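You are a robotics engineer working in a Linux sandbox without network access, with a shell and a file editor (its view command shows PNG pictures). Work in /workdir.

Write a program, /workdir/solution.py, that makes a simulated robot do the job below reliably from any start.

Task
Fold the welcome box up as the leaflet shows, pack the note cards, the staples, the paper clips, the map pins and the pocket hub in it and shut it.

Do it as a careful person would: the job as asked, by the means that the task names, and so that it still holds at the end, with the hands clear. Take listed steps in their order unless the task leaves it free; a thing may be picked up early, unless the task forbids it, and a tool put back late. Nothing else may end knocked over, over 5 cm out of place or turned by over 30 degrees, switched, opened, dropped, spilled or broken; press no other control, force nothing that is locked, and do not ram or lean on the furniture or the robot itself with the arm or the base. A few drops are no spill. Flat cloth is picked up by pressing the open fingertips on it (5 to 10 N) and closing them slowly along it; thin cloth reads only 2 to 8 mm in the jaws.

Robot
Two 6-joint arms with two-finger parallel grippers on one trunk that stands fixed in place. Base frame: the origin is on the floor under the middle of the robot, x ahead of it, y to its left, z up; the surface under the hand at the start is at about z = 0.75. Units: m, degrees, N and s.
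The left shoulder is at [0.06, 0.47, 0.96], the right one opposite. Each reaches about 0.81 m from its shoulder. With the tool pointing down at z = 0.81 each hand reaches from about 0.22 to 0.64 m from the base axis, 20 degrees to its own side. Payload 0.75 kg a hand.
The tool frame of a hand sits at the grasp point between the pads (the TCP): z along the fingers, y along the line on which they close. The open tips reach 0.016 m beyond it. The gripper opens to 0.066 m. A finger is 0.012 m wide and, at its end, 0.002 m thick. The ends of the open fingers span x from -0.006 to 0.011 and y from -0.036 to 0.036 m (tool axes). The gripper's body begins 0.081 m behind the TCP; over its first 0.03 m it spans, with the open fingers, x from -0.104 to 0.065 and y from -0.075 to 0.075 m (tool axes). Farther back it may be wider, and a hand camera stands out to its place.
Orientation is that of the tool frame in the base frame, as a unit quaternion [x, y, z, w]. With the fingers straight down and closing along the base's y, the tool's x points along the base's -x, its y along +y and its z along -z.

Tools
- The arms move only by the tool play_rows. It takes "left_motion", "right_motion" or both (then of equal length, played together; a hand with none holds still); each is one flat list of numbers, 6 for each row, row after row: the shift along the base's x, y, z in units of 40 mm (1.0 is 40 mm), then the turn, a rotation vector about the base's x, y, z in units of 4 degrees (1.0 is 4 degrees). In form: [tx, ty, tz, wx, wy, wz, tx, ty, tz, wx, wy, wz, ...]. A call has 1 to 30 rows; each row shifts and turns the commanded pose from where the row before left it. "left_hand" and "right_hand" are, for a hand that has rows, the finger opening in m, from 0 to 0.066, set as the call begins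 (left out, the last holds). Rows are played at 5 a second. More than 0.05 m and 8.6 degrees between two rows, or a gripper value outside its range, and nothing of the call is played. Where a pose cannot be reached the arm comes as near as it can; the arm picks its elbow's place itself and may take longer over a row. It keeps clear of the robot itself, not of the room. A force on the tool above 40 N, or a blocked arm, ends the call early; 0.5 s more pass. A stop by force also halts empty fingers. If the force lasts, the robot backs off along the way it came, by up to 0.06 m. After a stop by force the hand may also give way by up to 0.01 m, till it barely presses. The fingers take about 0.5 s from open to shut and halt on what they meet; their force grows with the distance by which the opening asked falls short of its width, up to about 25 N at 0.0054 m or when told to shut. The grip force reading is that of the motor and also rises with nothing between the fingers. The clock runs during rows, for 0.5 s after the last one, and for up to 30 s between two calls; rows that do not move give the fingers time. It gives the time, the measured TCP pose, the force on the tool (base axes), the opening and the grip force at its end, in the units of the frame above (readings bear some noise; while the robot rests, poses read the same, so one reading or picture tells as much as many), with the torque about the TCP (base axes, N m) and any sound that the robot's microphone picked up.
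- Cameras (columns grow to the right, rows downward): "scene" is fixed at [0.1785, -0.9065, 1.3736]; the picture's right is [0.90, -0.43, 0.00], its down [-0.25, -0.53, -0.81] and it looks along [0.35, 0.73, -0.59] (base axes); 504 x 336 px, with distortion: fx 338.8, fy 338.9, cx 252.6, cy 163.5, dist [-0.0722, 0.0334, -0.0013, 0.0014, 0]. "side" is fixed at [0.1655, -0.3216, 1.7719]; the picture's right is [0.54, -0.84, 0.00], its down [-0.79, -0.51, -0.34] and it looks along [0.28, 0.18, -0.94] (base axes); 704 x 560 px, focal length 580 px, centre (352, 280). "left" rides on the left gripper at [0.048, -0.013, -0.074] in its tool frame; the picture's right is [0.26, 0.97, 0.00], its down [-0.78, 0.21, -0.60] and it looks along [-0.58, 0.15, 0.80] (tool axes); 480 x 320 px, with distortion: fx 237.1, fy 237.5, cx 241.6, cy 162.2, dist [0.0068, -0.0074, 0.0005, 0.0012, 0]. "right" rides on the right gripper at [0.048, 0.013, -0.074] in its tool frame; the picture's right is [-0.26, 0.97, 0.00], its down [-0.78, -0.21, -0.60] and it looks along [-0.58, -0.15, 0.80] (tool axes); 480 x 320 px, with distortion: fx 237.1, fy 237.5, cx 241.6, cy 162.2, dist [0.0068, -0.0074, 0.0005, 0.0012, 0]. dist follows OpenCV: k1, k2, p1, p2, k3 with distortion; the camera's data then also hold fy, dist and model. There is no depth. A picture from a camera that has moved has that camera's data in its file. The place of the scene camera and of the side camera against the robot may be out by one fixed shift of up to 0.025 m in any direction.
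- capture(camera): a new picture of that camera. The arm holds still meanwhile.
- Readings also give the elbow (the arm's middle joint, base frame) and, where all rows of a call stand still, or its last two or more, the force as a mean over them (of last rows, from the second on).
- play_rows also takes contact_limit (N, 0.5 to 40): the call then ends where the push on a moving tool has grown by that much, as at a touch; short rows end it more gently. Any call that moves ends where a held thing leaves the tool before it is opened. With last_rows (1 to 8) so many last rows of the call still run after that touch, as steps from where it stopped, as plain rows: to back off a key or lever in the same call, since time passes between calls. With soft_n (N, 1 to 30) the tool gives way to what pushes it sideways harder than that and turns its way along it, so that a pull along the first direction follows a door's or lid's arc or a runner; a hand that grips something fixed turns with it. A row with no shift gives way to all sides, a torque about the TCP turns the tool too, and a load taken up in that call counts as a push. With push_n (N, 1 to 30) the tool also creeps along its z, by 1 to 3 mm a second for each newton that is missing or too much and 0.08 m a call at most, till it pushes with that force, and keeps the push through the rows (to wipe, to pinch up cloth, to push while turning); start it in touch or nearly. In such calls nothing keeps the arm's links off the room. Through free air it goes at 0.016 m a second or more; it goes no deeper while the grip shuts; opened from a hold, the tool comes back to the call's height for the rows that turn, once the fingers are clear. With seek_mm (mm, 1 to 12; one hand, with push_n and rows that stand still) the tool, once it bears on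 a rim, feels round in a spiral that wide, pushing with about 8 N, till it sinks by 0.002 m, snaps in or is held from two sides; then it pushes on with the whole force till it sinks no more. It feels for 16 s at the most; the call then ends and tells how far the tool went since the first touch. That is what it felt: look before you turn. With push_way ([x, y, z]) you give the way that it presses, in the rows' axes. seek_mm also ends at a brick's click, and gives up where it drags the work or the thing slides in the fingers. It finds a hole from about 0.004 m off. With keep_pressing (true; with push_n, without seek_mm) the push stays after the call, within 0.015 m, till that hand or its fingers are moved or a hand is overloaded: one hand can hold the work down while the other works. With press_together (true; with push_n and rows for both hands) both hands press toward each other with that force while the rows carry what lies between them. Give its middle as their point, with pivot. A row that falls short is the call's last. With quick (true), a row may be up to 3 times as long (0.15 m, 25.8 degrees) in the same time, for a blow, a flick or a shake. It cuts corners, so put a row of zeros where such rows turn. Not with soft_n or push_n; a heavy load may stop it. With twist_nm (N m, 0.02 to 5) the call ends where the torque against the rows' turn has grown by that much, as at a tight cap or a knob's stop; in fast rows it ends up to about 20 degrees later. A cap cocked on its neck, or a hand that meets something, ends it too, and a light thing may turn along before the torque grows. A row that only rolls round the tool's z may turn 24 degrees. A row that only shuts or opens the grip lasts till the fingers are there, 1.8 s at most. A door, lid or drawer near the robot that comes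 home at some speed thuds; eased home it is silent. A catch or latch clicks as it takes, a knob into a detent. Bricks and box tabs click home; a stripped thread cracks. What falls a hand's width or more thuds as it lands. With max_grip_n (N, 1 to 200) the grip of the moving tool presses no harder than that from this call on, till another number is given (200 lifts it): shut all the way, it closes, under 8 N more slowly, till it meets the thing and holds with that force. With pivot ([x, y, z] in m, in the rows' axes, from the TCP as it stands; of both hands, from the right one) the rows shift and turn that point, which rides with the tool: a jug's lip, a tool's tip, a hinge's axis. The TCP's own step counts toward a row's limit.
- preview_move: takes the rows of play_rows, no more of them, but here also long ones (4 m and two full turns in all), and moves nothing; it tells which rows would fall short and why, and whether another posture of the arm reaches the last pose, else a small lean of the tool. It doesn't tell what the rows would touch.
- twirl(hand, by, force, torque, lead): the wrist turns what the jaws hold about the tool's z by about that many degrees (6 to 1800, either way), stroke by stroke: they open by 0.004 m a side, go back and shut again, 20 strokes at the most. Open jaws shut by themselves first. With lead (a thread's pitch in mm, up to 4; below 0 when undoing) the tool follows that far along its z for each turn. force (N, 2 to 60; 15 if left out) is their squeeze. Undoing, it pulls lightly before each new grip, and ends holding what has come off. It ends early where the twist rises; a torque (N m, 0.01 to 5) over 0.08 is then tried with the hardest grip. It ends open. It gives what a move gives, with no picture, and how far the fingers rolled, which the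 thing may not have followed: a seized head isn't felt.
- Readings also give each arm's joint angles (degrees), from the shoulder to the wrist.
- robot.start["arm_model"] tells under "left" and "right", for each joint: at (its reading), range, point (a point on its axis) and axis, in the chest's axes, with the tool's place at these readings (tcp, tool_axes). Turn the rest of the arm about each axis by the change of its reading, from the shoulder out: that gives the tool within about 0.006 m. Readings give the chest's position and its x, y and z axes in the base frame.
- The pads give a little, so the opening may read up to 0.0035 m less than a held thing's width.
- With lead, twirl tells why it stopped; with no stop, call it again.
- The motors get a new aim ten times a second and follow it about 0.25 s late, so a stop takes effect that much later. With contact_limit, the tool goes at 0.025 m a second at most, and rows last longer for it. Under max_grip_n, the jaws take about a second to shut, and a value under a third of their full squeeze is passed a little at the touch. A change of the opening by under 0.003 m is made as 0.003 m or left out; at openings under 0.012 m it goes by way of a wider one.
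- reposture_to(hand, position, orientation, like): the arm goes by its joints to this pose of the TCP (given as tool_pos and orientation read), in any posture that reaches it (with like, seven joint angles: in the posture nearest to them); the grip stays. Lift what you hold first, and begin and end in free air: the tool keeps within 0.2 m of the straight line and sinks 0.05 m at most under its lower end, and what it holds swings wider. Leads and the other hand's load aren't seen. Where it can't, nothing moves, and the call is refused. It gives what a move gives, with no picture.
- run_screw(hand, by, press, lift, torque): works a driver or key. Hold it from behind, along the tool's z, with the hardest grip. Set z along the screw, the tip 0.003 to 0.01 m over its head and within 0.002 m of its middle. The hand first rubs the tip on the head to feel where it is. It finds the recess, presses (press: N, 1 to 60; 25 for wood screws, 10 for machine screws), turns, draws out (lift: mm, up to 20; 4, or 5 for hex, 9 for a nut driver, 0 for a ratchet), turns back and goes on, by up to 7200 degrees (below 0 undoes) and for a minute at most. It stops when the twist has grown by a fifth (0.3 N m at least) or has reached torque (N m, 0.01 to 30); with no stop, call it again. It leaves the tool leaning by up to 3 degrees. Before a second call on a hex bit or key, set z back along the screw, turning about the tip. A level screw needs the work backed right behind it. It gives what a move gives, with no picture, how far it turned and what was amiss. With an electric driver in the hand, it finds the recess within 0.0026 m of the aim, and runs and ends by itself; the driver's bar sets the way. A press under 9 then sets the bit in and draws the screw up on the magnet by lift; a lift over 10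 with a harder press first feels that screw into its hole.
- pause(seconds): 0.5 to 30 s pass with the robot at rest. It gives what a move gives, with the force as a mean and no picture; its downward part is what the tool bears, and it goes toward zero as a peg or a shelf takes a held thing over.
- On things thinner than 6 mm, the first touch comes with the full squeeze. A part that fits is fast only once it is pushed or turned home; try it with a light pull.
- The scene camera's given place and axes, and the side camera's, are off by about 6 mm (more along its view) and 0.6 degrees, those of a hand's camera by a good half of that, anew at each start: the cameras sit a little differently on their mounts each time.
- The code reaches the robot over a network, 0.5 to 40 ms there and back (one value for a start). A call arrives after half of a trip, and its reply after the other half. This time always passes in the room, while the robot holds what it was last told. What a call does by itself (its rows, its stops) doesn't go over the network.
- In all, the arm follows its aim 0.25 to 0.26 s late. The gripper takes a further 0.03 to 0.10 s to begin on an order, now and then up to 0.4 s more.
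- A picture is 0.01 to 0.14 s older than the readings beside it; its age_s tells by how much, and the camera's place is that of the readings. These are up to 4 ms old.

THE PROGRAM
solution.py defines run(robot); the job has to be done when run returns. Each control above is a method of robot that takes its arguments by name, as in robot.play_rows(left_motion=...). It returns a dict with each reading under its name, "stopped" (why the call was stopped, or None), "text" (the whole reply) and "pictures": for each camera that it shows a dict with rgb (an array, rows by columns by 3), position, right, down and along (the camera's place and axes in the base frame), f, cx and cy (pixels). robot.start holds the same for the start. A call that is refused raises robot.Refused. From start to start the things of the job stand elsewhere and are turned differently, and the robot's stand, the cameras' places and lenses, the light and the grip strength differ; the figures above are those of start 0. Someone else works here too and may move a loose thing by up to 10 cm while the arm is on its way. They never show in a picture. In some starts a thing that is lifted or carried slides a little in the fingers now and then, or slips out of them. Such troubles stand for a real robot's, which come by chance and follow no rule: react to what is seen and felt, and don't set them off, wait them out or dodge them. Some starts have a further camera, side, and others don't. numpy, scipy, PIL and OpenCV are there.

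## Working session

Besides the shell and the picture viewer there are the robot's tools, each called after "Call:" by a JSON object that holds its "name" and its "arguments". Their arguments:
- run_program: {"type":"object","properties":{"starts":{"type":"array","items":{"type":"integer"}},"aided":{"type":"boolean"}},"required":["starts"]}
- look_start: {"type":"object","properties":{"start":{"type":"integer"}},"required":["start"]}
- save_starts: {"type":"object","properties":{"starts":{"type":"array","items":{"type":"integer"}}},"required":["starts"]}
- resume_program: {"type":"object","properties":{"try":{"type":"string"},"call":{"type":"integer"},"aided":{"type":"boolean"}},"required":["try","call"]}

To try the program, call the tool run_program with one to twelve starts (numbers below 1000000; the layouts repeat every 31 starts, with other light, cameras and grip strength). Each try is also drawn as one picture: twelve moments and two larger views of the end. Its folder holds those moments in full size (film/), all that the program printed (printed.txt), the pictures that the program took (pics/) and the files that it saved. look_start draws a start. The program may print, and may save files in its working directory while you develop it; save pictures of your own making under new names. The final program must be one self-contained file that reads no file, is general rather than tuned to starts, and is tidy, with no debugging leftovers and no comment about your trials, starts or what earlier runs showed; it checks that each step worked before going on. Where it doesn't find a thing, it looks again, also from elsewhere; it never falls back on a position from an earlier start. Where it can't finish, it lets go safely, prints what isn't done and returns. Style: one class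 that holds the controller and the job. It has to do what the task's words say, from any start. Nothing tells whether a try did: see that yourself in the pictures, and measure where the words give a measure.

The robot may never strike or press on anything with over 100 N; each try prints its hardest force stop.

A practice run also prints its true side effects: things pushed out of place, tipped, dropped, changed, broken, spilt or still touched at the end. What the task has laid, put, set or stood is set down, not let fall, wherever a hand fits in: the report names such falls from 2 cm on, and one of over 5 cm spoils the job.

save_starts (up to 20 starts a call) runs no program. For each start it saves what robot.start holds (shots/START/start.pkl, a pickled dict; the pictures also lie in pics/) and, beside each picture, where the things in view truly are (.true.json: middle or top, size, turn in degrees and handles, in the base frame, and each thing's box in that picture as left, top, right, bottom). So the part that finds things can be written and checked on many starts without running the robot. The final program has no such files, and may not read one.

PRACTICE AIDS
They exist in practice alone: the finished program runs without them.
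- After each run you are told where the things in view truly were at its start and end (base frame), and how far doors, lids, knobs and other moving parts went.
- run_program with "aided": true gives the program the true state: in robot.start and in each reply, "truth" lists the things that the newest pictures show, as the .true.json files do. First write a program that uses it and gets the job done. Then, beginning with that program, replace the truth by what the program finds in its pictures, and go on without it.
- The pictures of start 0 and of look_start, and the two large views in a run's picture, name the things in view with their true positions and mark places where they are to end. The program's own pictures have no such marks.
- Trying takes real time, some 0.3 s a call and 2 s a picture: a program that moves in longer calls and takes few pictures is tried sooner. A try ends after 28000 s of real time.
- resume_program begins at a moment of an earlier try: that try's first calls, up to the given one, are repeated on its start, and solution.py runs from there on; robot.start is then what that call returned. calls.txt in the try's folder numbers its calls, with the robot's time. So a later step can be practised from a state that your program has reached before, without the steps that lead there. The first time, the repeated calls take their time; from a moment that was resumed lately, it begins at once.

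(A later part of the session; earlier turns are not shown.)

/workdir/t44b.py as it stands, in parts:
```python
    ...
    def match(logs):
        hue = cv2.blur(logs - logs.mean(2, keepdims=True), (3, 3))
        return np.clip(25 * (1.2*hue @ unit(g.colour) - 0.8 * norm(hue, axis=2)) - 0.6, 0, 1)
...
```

View /workdir/v/a.png

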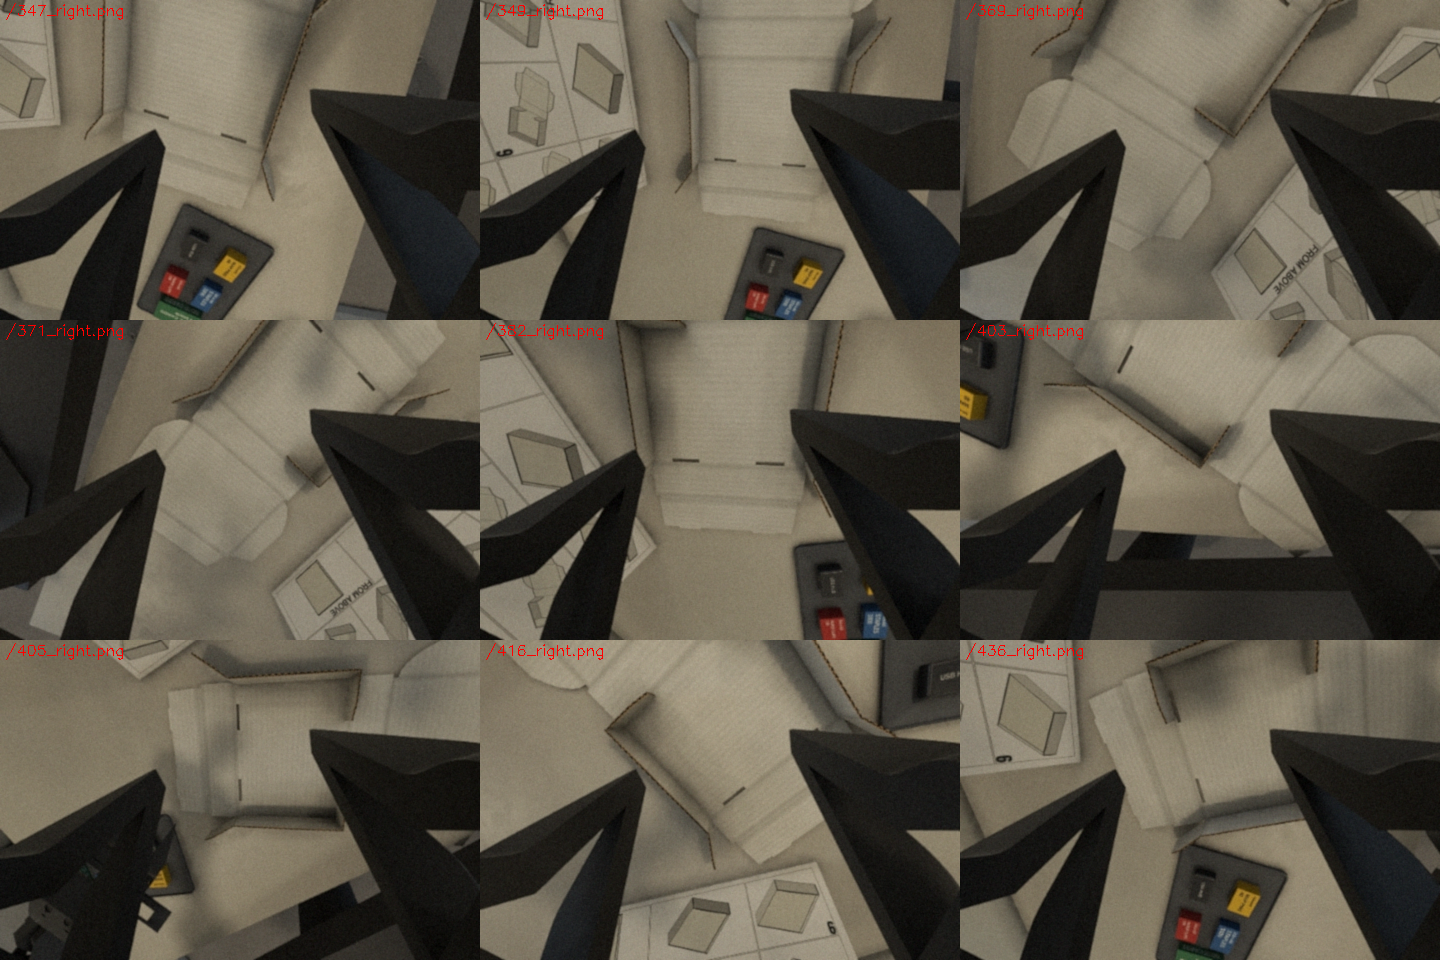

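```bash
cd /workdir && ls && cat mk fin && cat p/x.py && wc -l p/*.py
```

```text
__pycache__
ed.py
fin
lib.py
m1.py
m2.py
m3.py
m4.py
mk
mm
mock.py
o
oo
p
pics
runs
shots
show.py
solution.py
src
start0
t1.py
t10.py
t11.py
t12.py
t13.py
t14.py
t15.py
t16.py
t17.py
t18.py
t19.py
t2.py
t20.py
t21.py
t22.py
t23.py
t24.py
t25.py
t26.py
t27.py
t28.py
t29.py
t3.py
t30.py
t31.py
t32.py
t33.py
t34.py
t35.py
t36.py
t37.py
t38.py
t39.py
t4.py
t40.py
t41.py
t42.py
t43.py
t44.py
t44b.py
t45.py
t46.py
t47.py
t48.py
t49.py
t5.py
t50.py
t51.py
t52.py
t6.py
t7.py
t8.py
t9.py
v
wrap.py
#!/bin/sh
cd /workdir; cat p/[0-9]*.py p/dev.py p/x.py > solution.py; python3 -m py_compile solution.py
#!/usr/bin/env python3
import glob,re,sys,py_compile
t=''.join(open(f).read() for f in sorted(glob.glob('/workdir/p/[0-9]*.py')))
t=''.join(l for l in t.splitlines(True) if not re.match(r'\s*self\.(p\(|note\(|mark\(|light\b|score\b)',l))
t=t.replace('''class Trouble(Exception):
    """A step can't be done or didn't work."""
''','')
t=t.replace('''            except Trouble as trouble:
                self.back_off()''','''            except Trouble:
                self.back_off()''')
t=re.sub(r'\bTrouble\b','RuntimeError',t)
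t=re.sub(r'\n{4,}','\n\n\n',t).rstrip()+'\n\n\ndef run(robot):\n    BoxPacker(robot).work()\n'
sys.path.insert(0,'/workdir'); from wrap import rewrap; t=rewrap(t)
out=sys.argv[1] if sys.argv[1:] else '/workdir/solution.py'
open(out,'w').write(t); py_compile.compile(out,doraise=True)
L=t.splitlines(); print(len(L),'lines; >120:',sum(len(l)>120 for l in L),'>140:',sum(len(l)>140 for l in L))
STATE=None
def job(d): d.work(); d.cap('scene'); d.last={}; d.p('END',d.tr(),'clicks',d.clicks)
   331 p/1geom.py
   247 p/1see.py
   295 p/2arm.py
   214 p/3see.py
   280 p/4job.py
   101 p/5front.py
   163 p/6lid.py
   143 p/7pack.py
    58 p/8run.py
   102 p/dev.py
     2 p/x.py
  1936 total
```

```bash
cd /workdir && cat p/8run.py && cat oo
```

```text
    # ------------------------------------------------------------------ the job

    def back_off(self):
        """Takes the load off both hands, opens them a little and draws them out of the work."""
        for hand in sorted(SHOULDER, key=lambda hand: -self.arm[hand].force[2]):
            if self.arm[hand].command is not None and self.aim(hand)[2, 3] < TABLE + 0.16:
                with suppress(Trouble):
                    self.stay(hand, 3, opening=self.opening(hand) + 0.012, max_grip_n=200, force=(0, 0, 0))
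                back = self.aim(hand) @ pose((0, 0, -0.05))
                gap = self.furniture_room(apply(back, hand_points(WIDE)[1]))
                with suppress(Trouble):
                    self.move(hand, pose((np.clip(0.01 - gap, 0, 0.06) * (back[0, 3] < 0.42), 0, 0)) @ back, speed=0.05)
                with suppress(Trouble):
                    self.let_go(hand, 0.04)

    def persist(self, step, *names, states=({},)):
        """Does a step; after trouble it backs off, looks at the box and the named panels, and tries again."""
        for attempt in range(4):
            try:
                if attempt:
                    self.look(nearer_hand(self.place), *names, states=states)
                return step()
            except Trouble as trouble:
                self.p("TROUBLE", trouble)
                self.back_off()
                if attempt == 3:
                    raise

    def build_front(self):
        self.persist(self.raise_front, "front wall", "wall top")
        self.persist(self.seat_front, states=(RAISED, SPRUNG, LOCKED))

    def build_back(self):
        self.fold_pair("lid wing", 91.5, 95)
        self.persist(lambda: self.fold("lid flap", 50, 58), "lid flap")
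        self.persist(self.lift_lid, "back wall", "lid")
        self.persist(self.raise_back, "back wall", "lid")

    def work(self):
        """Does the steps in their order; where one fails for good, it lets go and tells what is left."""
        steps = {"finding the blank": self.survey, "raising the sides": lambda: self.fold_pair("side", 86.5, 92),
                 "turning the ears in": self.turn_ears, "locking the front wall": self.build_front,
                 "raising the back wall": self.build_back}
        steps |= {f"packing the {name}": partial(self.persist, partial(self.pack, name)) for name in GOODS}
        steps["shutting the lid"] = partial(self.persist, self.shut, "back wall", "lid", "lid flap")
        try:
            for what in list(steps):
                steps[what]()
                self.mark(what)
                del steps[what]
        except (Trouble, ValueError) as trouble:
            print(f"Not done: {', '.join(steps)}; {trouble}.")
            self.p("NOT DONE", trouble)
            self.back_off()
        for hand in SHOULDER:
            with suppress(Trouble):
                self.park(hand)
#!/usr/bin/env python3
"""very short digest of runs"""
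import sys,glob,re,os
n=sys.argv[1] if len(sys.argv)>1 and sys.argv[1]!='-' else sorted(os.listdir('/workdir/runs'))[-1][:3]
for r in sorted(glob.glob(f'/workdir/runs/{n}*')):
    o=['==',r[14:]]; last=None; uns=0
    for l in open(r+'/out.txt'):
        w=l.split()
        if m:=re.match(r'([a-z ]+) (?:hold|turn) (\d+) set (\S+)',l):
            k=''.join(x[0] for x in m[1].split()); v=str(round(float(m[3])))
            if k==last and o[-1][-1].isdigit(): o[-1]+=','+v
            else: o.append(k+':'+v)
            last=k
        elif m:=re.match(r'(\d+) look \w (UNSURE)? \d+ \S+ err (\S+) (\S+) (\S+)([^@]*)',l):
            if m[2]: uns+=1
            else:
                b=[x for x in m[6].split() if abs(int(re.search(r'[+-]\d+',x)[0]))>5]+[f'{m[3]},{m[4]}mm']*(abs(complex(float(m[3]),float(m[4])))>5)
                if b: o.append(f'({m[1]} '+' '.join(b)+')')
        elif w[1:2] in(['STOP'],['TROUBLE'],['NOT']) or w[0] in('EXC','lid','clicks','END','real') or 'NOTE' in l and 'click' not in l: o.append('['+' '.join(w).replace('TROUBLE the','').replace('right arm stopped','').replace('left arm stopped','').replace('/move/play','')[:130]+']')
    print(*o,'unsure',uns)
```

```bash
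cd /workdir && ./mk && python3 -c "
import os,collections,re
c=collections.Counter()
for r in os.listdir('runs'):
    m=re.match(r'(\d+)_start(\d+)',r)
    if m and int(m[1])>=121: c[int(m[2])%31]+=1
print([(l,c[l]) for l in range(31)])
"; cat p/4job.py
```

```text
[(0, 2), (1, 1), (2, 1), (3, 1), (4, 2), (5, 1), (6, 1), (7, 1), (8, 3), (9, 1), (10, 1), (11, 3), (12, 1), (13, 1), (14, 1), (15, 2), (16, 2), (17, 1), (18, 2), (19, 2), (20, 2), (21, 2), (22, 1), (23, 2), (24, 1), (25, 2), (26, 2), (27, 1), (28, 1), (29, 2), (30, 2)]

    # ------------------------------------------------------------------ moving and holding the box

    def crease(self, name, along=0.0, turned=False):
        """The frame on a panel's crease, fixed to its parent or turned with it: x outward, z toward the inside."""
        panel = PANELS[name]
        return panel_frames(self.place, self.angle)[name if turned else panel.parent] @ panel.crease @ pose((0, along, 0))

    def arrange(self, plan):
        """Slides the box, in one or two moves, to the nearest place where the plan finds a good way; gives that way."""
        rim = on_panels(pose(), self.angle, EDGES.panel[::3], EDGES.middle[::3])
        search = partial(self.search_places, rim)
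        for slack in (0, 8, 16, 24, 32):
            found = search(plan, slack, 1.8) or search(plan, slack, 0.7)
            if found and found.place is self.place:
                self.make_room(found.way.hand, found.way.path)
                return found.way
            if not found and (far := search(plan, slack, 1, False)):
                found = search(lambda: self.free_to(far.place, rim) and self.shift_way(far.place), 24, 1.8)
            if not found or found.place is self.place:
                break
            self.shift_box(found.place)
        raise Trouble("there is no place where the hands get at the box")

    def box_room(self, place, rim):
        """How far the box stays from the furniture and the table's edge at a place."""
        return min(self.furniture_room(apply(place, rim), TABLE + 0.02) - 0.01,
                   self.table_room(apply(place, [(0, -0.08, 0), (0, 0.08, 0)])).min() - 0.045)

    def free_to(self, place, rim):
        """Tells whether the box is no more cramped on the direct way to a place than where it is."""
        least = min(0, self.box_room(self.place, rim)) - 0.003
        return all(self.box_room(blend(self.place, place, s), rim) >= least for s in (0.5, 0.25, 0.75, 0.12, 0.37, 0.63, 0.88))

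    def search_places(self, rim, plan, slack, stride, direct=True):
        """Tries the places that the box can be slid to, nearest first, skipping those within a stride of a bad one."""
        here, turns = self.place, rad(range(-176, 177, 8) if self.handles() else range(-24, 25, 8))
        moves = np.array(list(product(np.arange(-16, 17) * 0.015, np.arange(-13, 14) * 0.03, turns)))
        costs = 3 * moves.any(1) + norm(moves * SHIFT_COST, axis=1) + 15 * (abs(here[1, 3] + moves[:, 1]) - abs(here[1, 3]))
        least, skip, found, best = min(0, self.box_room(here, rim)), np.zeros(len(moves), bool), None, 2 * POOR
        for i in (i for i in np.argsort(costs) if not skip[i]):
            (x, y, turn), stays = moves[i], not moves[i].any()
            if GOOD - slack - costs[i] <= best:
                break
            place = here if stays else pose((x, y, 0)) @ here @ pose(R=rot_z(turn))
            if (room := self.box_room(place, rim)) < least - 0.03:
                skip |= abs(moves - moves[i]) @ (1, 1, 0.3) < least - room
            if room < least or direct and not self.free_to(place, rim):
                continue
            cost = 0 if stays else costs[i] + 300 * max(0, -room)
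            self.place, self.bar = place, max(POOR, best + cost - 4)
            way = plan()
            self.place, self.bar = here, POOR
            if not way or direct and not stays and not self.shift_way(place):
                skip |= norm((moves - moves[i]) * SHIFT_COST, axis=1) < stride
            elif (score := min(way.score + slack * stays, GOOD - slack) - cost) > best:
                found, best = Rec(place=place, way=way), score
            else:
                skip |= norm((moves - moves[i]) * SHIFT_COST, axis=1) < 0.6 * stride
        return found

    def handles(self):
        """The sides that stand well enough to be gripped."""
        return [name for name in ("left side", "right side") if self.angle[name] > 75]

    def shift_way(self, goal):
        """To take a standing side near its top, or else to press on the blank, and to slide the box to a place."""
        if self.handles():
            grips = [tip_at(self.crease(name, 0, True), (0.022, 0, 0), axes((-1, lean, -0.1), (0, 0, side)))
                     for name, side, lean in product(self.handles(), (1, -1), (0, -0.5, 0.5))]
            ways = [Rec(hand=hand, grip=grip, cost=20 + 20 * grip[2, 2]) for hand, grip in product(SHOULDER, grips)]
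        else:  # the farther off its middle the blank is dragged, the more it turns
            middle, move = np.array([0, 0.055, BOARD]), inverse(self.place) @ goal
            slide = apply(move, middle) - middle
            point = middle + 0.045 * heading(move) * np.cross(slide, (0, 0, 1)) / (slide @ slide + 1e-6)
            ways = [Rec(hand=hand, grip=leaning(hand, apply(self.place, point + (x, 0, 0.0001 * tilt)), tilt), cost=0.1 * tilt + 150 * abs(x))
                    for hand, tilt, x in product(SHOULDER, (0, 20, 35), (0, 0.06, -0.06)) if (abs(point - middle + (x, 0, 0)) < (0.065, 0.19, 1)).all()]
        return self.best(ways, lambda way, s: blend(self.place, goal, s) @ inverse(self.place) @ way.grip, np.linspace([0], 1, 9), 0.03)

    def shift_box(self, goal):
        way = self.shift_way(goal)
        if not way:
            raise Trouble("neither hand can slide the box")
        hand = way.hand
        self.park(OTHER[hand])
        self.travel(hand, pose((0, 0, 0.04)) @ way.grip, opening=0.03 if self.handles() else WIDE, max_grip_n=200)
        self.move(hand, way.grip, speed=0.05)
        if self.handles():
            self.stay(hand, opening=0)
            self.move(hand, *way.poses[1:], speed=0.07, spin=18)
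            self.stay(hand, opening=0.024)
        else:
            self.press(hand, 10)
            self.move(hand, *way.poses[1:], speed=0.05, force=3.3 * unit((way.poses[-1] - way.grip)[:3, 3]) - (0, 0, 10))
            self.stay(hand, 2, force=(0, 0, -10))
        self.place = goal
        self.let_go(hand, 0.045)
        self.look(hand)

    def holds_at(self, points):
        """The ways in which a hand could hold the box down at one of these points of it."""
        return [Rec(hand=hand, down=leaning(hand, point + (0, 0, 0.008 * np.sin(rad(tilt))), tilt, 0, swing), cost=0.05 * tilt + 0.4 * i)
                for hand, (i, point), tilt, swing in product(SHOULDER, enumerate(apply(self.place, points)), (10, 28, 38, 46, 54), (0, -30, 30, -60, 60))]

    @staticmethod
    def over(hold, height):
        return pose((0, 0, height)) @ hold.down

    def hold_down(self, hold, newtons):
        self.travel(hold.hand, self.over(hold, 0.02), opening=0.02, max_grip_n=200)
        self.move(hold.hand, hold.down, speed=0.04)
        self.press(hold.hand, newtons)

    def let_go(self, hand, height=0.08):
        """Takes the load off the fingertips without dragging them, and lifts them."""
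        start = self.aim(hand)
        inward = unit((SHOULDER[hand] - start[:3, 3]) * (1, 1, 0))
        for lift in ((0, 0, height), (0, 0, height) + 0.3 * height * inward, (0, 0, 0.025), (0, 0, 0.012)):
            poses = [pose((0, 0, z)) @ start for z in (0.0005, 0.001, 0.0015, 0.002, 0.003, 0.006, 0.012) if self.arm[hand].force.any()]
            if joint_path(hand, in_rows(start, poses + [pose(lift) @ start], 0.1, 30), self.arm[hand].q):
                break
        self.move(hand, *poses, pose(lift) @ start, force=(0, 0, 0))

    # ------------------------------------------------------------------ folding

    def stance(self, way, pin, opening, tilt, z=0.0):
        """One fingertip on the card beside a crease, the other out over the panel, tilted toward the first."""
        z += BOARD / 2 + 0.0015 * np.sin(rad(tilt))
        R, tip = axes((0, 0, -1), (way.side, 0, 0)), (0, -way.side * opening / 2, TIP)
        T = tip_at(way.frame, (-pin, 0, z), rot_y(-rad(tilt)) @ R, tip)
        for _ in range(3 if way.planar and tilt > 0 else 0):
            out = way.frame[:3, :3].T @ (T[:3, 3] - SHOULDER[way.hand])
            lean = np.arctan(out[1] / out[0] * np.sin(rad(tilt)))
            T = tip_at(way.frame, (-pin, 0, z + 0.0055 * abs(np.sin(lean))), rot_y(-rad(tilt)) @ rot_x(lean) @ R, tip)
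        return T

    def pinch_way(self, name):
        """To roll a panel over with one hand."""
        frame, ways = self.crease(name), []
        if self.table_room(apply(self.place, [(0, 0, 0), (0, 0.1, 0)]) - 0.045 * frame[:3, 0]).min() < 0.025:
            return None  # a stroke may slide the box that way
        for hand, side, planar in product(SHOULDER, (1, -1), (False, True)):
            out = frame[:3, :3].T @ (frame[:3, 3] - SHOULDER[hand])
            if not planar or abs(out[1]) < 0.4 * out[0]:
                ways.append(Rec(hand=hand, frame=frame, side=side, planar=planar, cost=2 * planar))
        steps = [(0.015, WIDE, 0, 0.06), (0.015, WIDE, -3), (0.019, 0.055, 25), (0.019, 0.055, 50), (0.038, 0.025, 50),
                 (0.057, 0.025, 46) if "side" in name else (0.045, 0.025, 50)]
        return self.best(ways, self.stance, steps, 0.05)

    def fold(self, name, least, goal):
        """Rolls a panel over, stroke by stroke, till it stays at the least angle or beyond."""
        length = apply(inverse(PANELS[name].crease), np.c_[PANELS[name].outline, PANELS[name].outline[:, 0]])[:, 0].max()
        hold, strokes = goal / KEEP, 0
        while (angle := self.angle[name]) < least:
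            if (strokes := strokes + 1) > 10:
                raise Trouble(f"the {name} doesn't stay up")
            way = self.arrange(lambda: self.pinch_way(name))
            self.stroke(way, max(0, angle), length + 0.047 * (name == "wall top"), 134 if "side" in name and angle < 63 else hold)
            self.angle[name] = min(goal, angle + 15 if angle < 6 else angle + 29)
            self.look(way.hand, name)
            self.p(name, f"hold {hold:.0f} set {self.angle[name]:.1f} score {way.score:.0f}")
            if angle > 0.8 * goal:
                hold = min(170, hold + (goal - self.angle[name]) / KEEP)

    def stroke(self, way, angle, length, goal):
        """One finger pins the card inside the crease; the other takes the panel by its edge and rolls it over."""
        hand, fresh, slides, reach = way.hand, angle < 8, angle > 52, length * np.cos(rad(angle))
        deepest = length * (1.1 if length > 0.044 else 0.95)
        pin = min(deepest, WIDE - reach - 0.009) if slides else min(0.019, WIDE - reach - 0.0045)
        span = min(WIDE, pin + max(0, reach) + 0.009)
        most = deg(np.arcsin(min(0.766, 0.73 * length / pin))) if slides else min(50, goal - angle - 7)
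        bite = jaw_gap(length, pin, angle, 0)
        least = min(jaw_gap(length, pin, goal, most) - 0.001, length - 0.004)
        load = 17 if slides else 21

        def stance(opening, tilt, z=0.0):
            return self.stance(way, pin + 0.002 * fresh, opening, tilt, z)

        def on_table(opening, tilt, gap=-0.003, z=0.0):
            return self.stance(way, opening - reach - gap, opening, tilt, z + max(0, -BOARD - opening * rad(tilt)))

        def roll():
            down, extra, usual = load, 0, np.clip(self.reading[hand + "_ft_force"][2], load, load + 3)
            for shares in np.split(np.linspace(0, 1, 25) ** 0.85, (5, 10, 14, 18, 22)):
                tilts = most * np.minimum(1, shares / (0.6 if slides else 1))
                stiff = fresh and tilts[0] < 30  # a fresh crease resists most as it gives, and more when hurried
                span, grip = self.opening(hand), dict(max_grip_n=11 - tilts[-1] / 10 if length > 0.05 else 12 if stiff else 10)
                if tilts[0]:
                    down = np.clip(down + 0.8 * (usual + extra - self.reading[hand + "_ft_force"][2]), 12, load)
                extra = 3 * (stiff and length < 0.05)
                if slides:  # it tilts before it shuts, so that the finger pushes high up on the panel
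                    bend = np.interp(shares[-1], (0, 0.6, 1), (min(84, angle + 12), min(goal, most + 80), goal))
                    asked = max(least, jaw_gap(length, pin, bend, tilts[-1]) - 0.0015)
                    grip = dict(opening=asked, max_grip_n=18 if shares[-1] < 1 else 200)
                spans = np.linspace(span, asked + 0.002 if slides else span - 0.002, len(tilts))
                self.move(hand, *map(stance, spans, tilts), spin=5 if stiff else 30,
                          force=(0, 0, -down - extra) - way.frame[:3, 0] * (5 if stiff else 0 if slides else tilts[-1] / 20), **grip)
                self.note(hand, f"tilt {tilts[-1]:.0f}")
                if fresh and self.reading[hand + "_grasp_force"] < 1.5 and self.opening(hand) < length - 0.002:
                    return  # the edge has slipped off the finger
            self.wait(7)

        if fresh:  # the jaws are to bite just as the outer fingertip leaves the table
            self.travel(hand, on_table(span, -4.2, 0.004, 0.025), 0.8, opening=span, max_grip_n=200)
            self.move(hand, on_table(span, -4.2, 0.004, 0.005), speed=0.06)
            self.move(hand, on_table(span, -4.2, 0.004, -0.001), on_table(span, -4.2), speed=0.012)
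            self.press(hand, load + 2)
            self.move(hand, *map(on_table, np.linspace(span, bite, 4)[1:], (-3.4, -2.2, -1)), opening=max(least, bite - 0.02), max_grip_n=10)
        else:
            self.travel(hand, stance(span, 0, 0.012 + length * np.sin(rad(angle))), 0.8, opening=span, max_grip_n=200)
            self.move(hand, stance(span, 0, 0.004), speed=0.06)
            self.move(hand, stance(span, 0), speed=0.02)
            self.press(hand, load + 1)
            if not slides:
                self.move(hand, stance(bite, 0), speed=0.007, opening=max(least, bite - 0.02), max_grip_n=10)
        self.await_jaws(hand)
        self.note(hand, f"closed pin {pin:.3f}")
        with suppress(Trouble):  # a stop only ends the stroke early
            roll()
        x, _, z = way.frame[:3, :3].T @ self.aim(hand)[:3, 2]
        self.stay(hand, force=0.5 * self.arm[hand].force)
        for tilts in np.split(deg(abs(np.arctan2(x, -z))) * np.r_[1, np.linspace(1, 0, 9)], (2, 4, 6)):
            span = min(WIDE, self.opening(hand) + 0.006 / np.sin(rad(tilts[-1] + 1)))
            self.move(hand, *[stance(span, t) for t in tilts], spin=40, opening=span, max_grip_n=200, force=(0, 0, -7))
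        self.let_go(hand, 0.055)

    @staticmethod
    def turned(way, angle, lift=0.0):
        """A grip on a panel that stands at this angle."""
        return pose((0, 0, lift)) @ way.frame @ pose(R=rot_y(-rad(angle))) @ way.grip

    def ear_way(self, name, goal):
        """To take an ear from above and turn it, while the other hand holds the flat end of the box down."""
        frame = self.crease(name)
        up, x = np.sign(frame[2, 1]), np.sign(PANELS[name].crease[0, 3])
        ways = [Rec(hand=hand, frame=frame, cost=0.2 * lean,
                    grip=tip_at(pose(), (0.038 + 0.0006 * lean, up * 0.002, 0), axes((np.tan(rad(lean)), -up, 0), (0, 0, side))))
                for hand, side, lean in product(SHOULDER, (1, -1), (0, 20) if "front" in name else (0,))]
        points = [(-0.08 * x, -0.165, BOARD), (0, -0.165, BOARD), (0.08 * x, -0.165, BOARD), (-0.06 * x, 0.2, BOARD), (-0.06 * x, 0.26, BOARD)]
        return self.best(ways, self.turned, np.linspace([self.angle[name]], goal, 8), 0, self.holds_at(points))

    def fold_ear(self, name, low, high):
        """Turns an ear past its place, or back from it, till it rests between these angles."""
        goal, over = (low + high) / 2, 0
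        self.look(nearer_hand(self.place), name)
        for _ in range(5):
            angle = self.angle[name]
            if low <= angle <= high:
                return
            turn = min(168, (goal + over) / KEEP) if angle < low else goal
            way = self.arrange(lambda: self.ear_way(name, turn))
            hand = way.hand
            self.hold_down(way.hold, 14)
            self.travel(hand, self.turned(way, angle, 0.035), 0.83, opening=0.022, max_grip_n=200)
            self.move(hand, self.turned(way, angle), speed=0.06)
            self.stay(hand, opening=0)
            self.move(hand, *[self.turned(way, a, 0.002) for a in np.linspace(angle, turn, 22)], spin=41)
            self.wait(8)
            self.note(hand, "turned")
            self.move(hand, *[self.turned(way, a, 0.002) for a in np.linspace(turn, goal, 9)[1:]], spin=41)
            self.angle[PANELS[name].parent] = 93.0  # this also sets the side upright again
            way.frame = self.crease(name)
            self.move(hand, self.turned(way, goal), speed=0.015)
            self.stay(hand, opening=0.018)
            self.move(hand, self.turned(way, goal, 0.04))
            self.let_go(way.hold.hand)
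            self.angle.update({name: goal, PANELS[name].parent: 89.0})
            self.look(hand, name)
            self.p(name, f"turn {turn:.0f} set {self.angle[name]:.1f} score {way.score:.0f}")
            over += np.clip(goal - self.angle[name], 0, 6)
        raise Trouble(f"the {name} doesn't stay turned in")

    def fold_pair(self, panel, least, goal):
        for name in sorted(("left " + panel, "right " + panel), key=lambda name: -getattr(self.pinch_way(name), "score", -99)):
            self.persist(lambda: self.fold(name, least, goal), name)

    def turn_ears(self):
        for end, low, high in (("back ear", 87, 96), ("front ear", 84, 90)):
            for name in ("left " + end, "right " + end):
                self.persist(lambda: self.fold_ear(name, low, high), name)
```

Call:
{"name": "run_program", "arguments": {"starts": [224,249,250,251,253,254,257,258,260,261,262,265], "aided": true}}

```text
start 224: the program ran to its end; ended at 1902 s after 934 calls; force stops 0; side effects: none; picture: runs/125_start224/film.png
truly, at the start (base frame, m): welcome box middle [0.452, -0.203, 0.751], turned 160.0 degrees; note cards middle [0.547, 0.265, 0.763], turned -26.0 degrees; welcome box inside top [0.452, -0.205, 0.753], turned 160.0 degrees; staples middle [0.481, 0.203, 0.762], turned 59.0 degrees; paper clips middle [0.539, 0.173, 0.764], turned 64.0 degrees; map pins middle [0.43, 0.121, 0.764], turned 57.0 degrees; pocket hub middle [0.49, 0.089, 0.762], turned 63.0 degrees; welcome box right side middle [0.334, -0.16, 0.751], turned to 0.0 degrees (shut 90.0, open 0.0); welcome box right front ear middle [0.372, -0.059, 0.751], turned to -0.0 degrees (shut 90.0, open 0.0); welcome box right back ear middle [0.298, -0.259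, 0.751], turned to 0.0 degrees (shut 90.0, open 0.0); welcome box front wall middle [0.489, -0.104, 0.751], turned to -0.0 degrees (shut 90.0, open 0.0); welcome box wall top middle [0.498, -0.078, 0.751], turned to -0.0 degrees (shut 90.0, open 0.0); goods tray middle [0.499, 0.179, 0.754], turned -29.0 degrees; welcome box back wall middle [0.416, -0.303, 0.751], turned to -0.0 degrees (shut 90.0, open 0.0); welcome box inner wall middle [0.508, -0.053, 0.751], turned to -0.0 degrees (shut 90.0, open 0.0); welcome box right lid wing middle [0.271, -0.36, 0.751], turned to 0.0 degrees (shut 90.0, open 0.0)
truly, at the end (base frame, m): welcome box middle [0.33, -0.052, 0.751], turned 179.0 degrees; note cards middle [0.327, -0.068, 0.762], turned -97.0 degrees; welcome box inside top [0.33, -0.054, 0.753], turned 179.0 degrees; staples middle [0.274, -0.024, 0.761], turned 83.0 degrees; paper clips middle [0.384, -0.031, 0.763], turned 89.0 degrees; pocket hub middle [0.385, -0.093, 0.761], turned 89.0 degrees; welcome box back wall middle [0.328, -0.135, 0.776], turned to 87.4 degrees (shut 90.0, open 0.0); welcome box left back ear middle [0.402, -0.132, 0.775], turned to 90.2 degrees (shut 90.0, open 0.0); welcome box right back ear middle [0.254, -0.128, 0.775], turned to 90.0 degrees (shut 90.0, open 0.0); goods tray middle [0.5, 0.18, 0.754], turned -29.0 degrees; welcome box lid middle [0.33, -0.059, 0.8], turned to 92.2 degrees (shut 90.0, open 0.0); box leaflet middle [0.708, -0.349, 0.883], turned -106.0 degrees; welcome box left lid wing middle [0.424, -0.058, 0.782], turned to 97.0 degrees (shut 90.0, open 0.0); welcome box right lid wing middle [0.235, -0.054, 0.782], turned to 98.6 degrees (shut 90.0, open 0.0); welcome box left side middle [0.431, -0.054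, 0.776], turned to 90.3 degrees (shut 90.0, open 0.0); welcome box wall top middle [0.332, 0.027, 0.799], turned to 93.7 degrees (shut 90.0, open 0.0)
truly, parts that move: welcome box right side turns from 90 (shut) to 0 (open) degrees: 0 at the start, 0 to 152.2 on the way, 91.6 at the end; welcome box right front ear turns from 90 (shut) to 0 (open) degrees: -0 at the start, -50.3 to 148.3 on the way, 89.6 at the end; welcome box right back ear turns from 90 (shut) to 0 (open) degrees: 0 at the start, -50.2 to 153.5 on the way, 90 at the end; welcome box front wall turns from 90 (shut) to 0 (open) degrees: -0 at the start, -2.6 to 90.9 on the way, 89.4 at the end; welcome box wall top turns from 90 (shut) to 0 (open) degrees: -0 at the start, -0.2 to 98.6 on the way, 93.7 at the end; welcome box back wall turns from 90 (shut) to 0 (open) degrees: -0 at the start, -1 to 90.6 on the way, 87.4 at the end; welcome box inner wall turns from 90 (shut) to 0 (open) degrees: -0 at the start, -1.1 to 109.9 on the way, 85.5 at the end; welcome box right lid wing turns from 90 (shut) to 0 (open) degrees: 0 at the start, 0 to 166.2 on the way, 98.6 at the end

start 249: the program ran to its end; ended at 2028 s after 991 calls; force stops 0; side effects: none; picture: runs/125_start249/film.png
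truly, at the start (base frame, m): welcome box middle [0.381, -0.199, 0.751], turned 158.0 degrees; note cards middle [0.443, 0.074, 0.763], turned 122.0 degrees; welcome box inside top [0.38, -0.201, 0.753], turned 158.0 degrees; staples middle [0.532, 0.092, 0.762], turned -153.0 degrees; paper clips middle [0.498, 0.148, 0.764], turned -148.0 degrees; map pins middle [0.618, 0.136, 0.764], turned -155.0 degrees; pocket hub middle [0.583, 0.194, 0.762], turned -149.0 degrees; welcome box right side middle [0.264, -0.152, 0.751], turned to 0.0 degrees (shut 90.0, open 0.0); welcome box right front ear middle [0.305, -0.053, 0.751], turned to -0.0 degrees (shut 90.0, open 0.0); welcome box front wall middle [0.421, -0.101, 0.751], turned to -0.0 degrees (shut 90.0, open 0.0); welcome box wall top middle [0.431, -0.076, 0.751], turned to -0.0 degrees (shut 90.0, open 0.0); welcome box inner wall middle [0.441, -0.051, 0.751], turned to -0.0 degrees (shut 90.0, open 0.0); welcome box right back ear middle [0.225, -0.25, 0.751], turned to 0.0 degrees (shut 90.0, open 0.0); welcome box back wall middle [0.342, -0.297, 0.751], turned to -0.0 degrees (shut 90.0, open 0.0); welcome box left side middle [0.498, -0.246, 0.751], turned to 0.0 degrees (shut 90.0, open 0.0); welcome box left front ear middle [0.538, -0.146, 0.751], turned to -0.0 degrees (shut 90.0, open 0.0)
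truly, at the end (base frame, m): welcome box middle [0.34, -0.115, 0.751], turned -172.0 degrees; note cards middle [0.336, -0.123, 0.762], turned 98.0 degrees; welcome box inside top [0.34, -0.116, 0.753], turned -172.0 degrees; staples middle [0.28, -0.095, 0.761], turned 99.0 degrees; paper clips middle [0.39, -0.079, 0.763], turned 99.0 degrees; map pins middle [0.288, -0.166, 0.763], turned 99.0 degrees; pocket hub middle [0.397, -0.143, 0.761], turned 98.0 degrees; welcome box back wall middle [0.352, -0.196, 0.776], turned to 87.5 degrees (shut 90.0, open 0.0); welcome box right back ear middle [0.278, -0.202, 0.775], turned to 89.8 degrees (shut 90.0, open 0.0); welcome box left back ear middle [0.424, -0.181, 0.775], turned to 91.1 degrees (shut 90.0, open 0.0); welcome box lid middle [0.341, -0.122, 0.799], turned to 92.7 degrees (shut 90.0, open 0.0); welcome box right lid wing middle [0.246, -0.132, 0.781], turned to 95.1 degrees (shut 90.0, open 0.0); welcome box right side middle [0.24, -0.129, 0.776], turned to 91.6 degrees (shut 90.0, open 0.0); welcome box left lid wing middle [0.435, -0.105, 0.781], turned to 96.0 degrees (shut 90.0, open 0.0); welcome box left side middle [0.44, -0.1, 0.776], turned to 91.6 degrees (shut 90.0, open 0.0); box leaflet middle [0.733, -0.388, 0.883], turned -95.0 degrees
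truly, parts that move: welcome box right side turns from 90 (shut) to 0 (open) degrees: 0 at the start, 0 to 150.4 on the way, 91.6 at the end; welcome box right front ear turns from 90 (shut) to 0 (open) degrees: -0 at the start, -43.8 to 147.5 on the way, 89.6 at the end; welcome box front wall turns from 90 (shut) to 0 (open) degrees: -0 at the start, -2.1 to 90.6 on the way, 89.4 at the end; welcome box wall top turns from 90 (shut) to 0 (open) degrees: -0 at the start, -0.2 to 98.5 on the way, 89.4 at the end; welcome box inner wall turns from 90 (shut) to 0 (open) degrees: -0 at the start, -1 to 109.7 on the way, 89.8 at the end; welcome box right back ear turns from 90 (shut) to 0 (open) degrees: 0 at the start, -43.7 to 151.5 on the way, 89.8 at the end; welcome box back wall turns from 90 (shut) to 0 (open) degrees: -0 at the start, -1.1 to 90.6 on the way, 87.5 at the end; welcome box left side turns from 90 (shut) to 0 (open) degrees: 0 at the start, 0 to 151.7 on the way, 91.6 at the end

start 250: the program ran to its end; ended at 2373 s after 1067 calls; force stops 0; side effects: none; picture: runs/125_start250/film.png
truly, at the start (base frame, m): welcome box middle [0.461, -0.252, 0.751], turned 168.0 degrees; note cards middle [0.412, 0.079, 0.763], turned 119.0 degrees; welcome box inside top [0.461, -0.254, 0.753], turned 168.0 degrees; staples middle [0.502, 0.091, 0.762], turned -156.0 degrees; paper clips middle [0.472, 0.15, 0.764], turned -151.0 degrees; map pins middle [0.591, 0.129, 0.764], turned -158.0 degrees; pocket hub middle [0.56, 0.19, 0.762], turned -152.0 degrees; welcome box right front ear middle [0.361, -0.121, 0.751], turned to -0.0 degrees (shut 90.0, open 0.0); welcome box right side middle [0.338, -0.226, 0.751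], turned to 0.0 degrees (shut 90.0, open 0.0); goods tray middle [0.501, 0.122, 0.754], turned 116.0 degrees; welcome box front wall middle [0.484, -0.149, 0.751], turned to -0.0 degrees (shut 90.0, open 0.0); welcome box wall top middle [0.49, -0.122, 0.751], turned to -0.0 degrees (shut 90.0, open 0.0); welcome box right back ear middle [0.316, -0.328, 0.751], turned to 0.0 degrees (shut 90.0, open 0.0); welcome box inner wall middle [0.495, -0.096, 0.751], turned to -0.0 degrees (shut 90.0, open 0.0); welcome box back wall middle [0.438, -0.356, 0.751], turned to -0.0 degrees (shut 90.0, open 0.0); welcome box left front ear middle [0.607, -0.174, 0.751], turned to -0.0 degrees (shut 90.0, open 0.0)
truly, at the end (base frame, m): welcome box middle [0.36, -0.135, 0.751], turned -163.0 degrees; note cards middle [0.361, -0.143, 0.762], turned 108.0 degrees; welcome box inside top [0.36, -0.137, 0.753], turned -163.0 degrees; staples middle [0.297, -0.127, 0.761], turned 106.0 degrees; paper clips middle [0.404, -0.093, 0.763], turned -69.0 degrees; map pins middle [0.323, -0.193, 0.763], turned 107.0 degrees; pocket hub middle [0.428, 0.052, 0.762], turned 145.0 degrees; welcome box lid flap middle [0.432, -0.365, 0.892], turned to 57.5 degrees (shut 90.0, open 0.0); welcome box right lid wing middle [0.32, -0.328, 0.843], turned to 94.9 degrees (shut 90.0, open 0.0); welcome box lid middle [0.414, -0.308, 0.827], turned to -0.4 degrees (shut 90.0, open 0.0); welcome box left lid wing middle [0.502, -0.271, 0.843], turned to 96.2 degrees (shut 90.0, open 0.0); welcome box right back ear middle [0.313, -0.231, 0.775], turned to 90.9 degrees (shut 90.0, open 0.0); welcome box back wall middle [0.39, -0.231, 0.766], turned to 37.3 degrees (shut 90.0, open 0.0); welcome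 box left back ear middle [0.454, -0.187, 0.775], turned to 90.2 degrees (shut 90.0, open 0.0); welcome box right side middle [0.264, -0.165, 0.776], turned to 91.6 degrees (shut 90.0, open 0.0); welcome box left side middle [0.456, -0.105, 0.776], turned to 91.6 degrees (shut 90.0, open 0.0)
truly, parts that move: welcome box right front ear turns from 90 (shut) to 0 (open) degrees: -0 at the start, -75.7 to 156.3 on the way, 89.6 at the end; welcome box right side turns from 90 (shut) to 0 (open) degrees: 0 at the start, 0 to 161.6 on the way, 91.6 at the end; welcome box front wall turns from 90 (shut) to 0 (open) degrees: -0 at the start, -6.5 to 90.7 on the way, 89.4 at the end; welcome box wall top turns from 90 (shut) to 0 (open) degrees: -0 at the start, -0.1 to 98.7 on the way, 89.7 at the end; welcome box right back ear turns from 90 (shut) to 0 (open) degrees: 0 at the start, -76.1 to 154.8 on the way, 90.9 at the end; welcome box inner wall turns from 90 (shut) to 0 (open) degrees: -0 at the start, -1.1 to 110.4 on the way, 89.5 at the end; welcome box back wall turns from 90 (shut) to 0 (open) degrees: -0 at the start, -1.1 to 85.8 on the way, 37.3 at the end; welcome box left front ear turns from 90 (shut) to 0 (open) degrees: -0 at the start, -54.2 to 148.2 on the way, 89.6 at the end
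Not done: packing the pocket hub, shutting the lid; there is no place where the hands get at the box.

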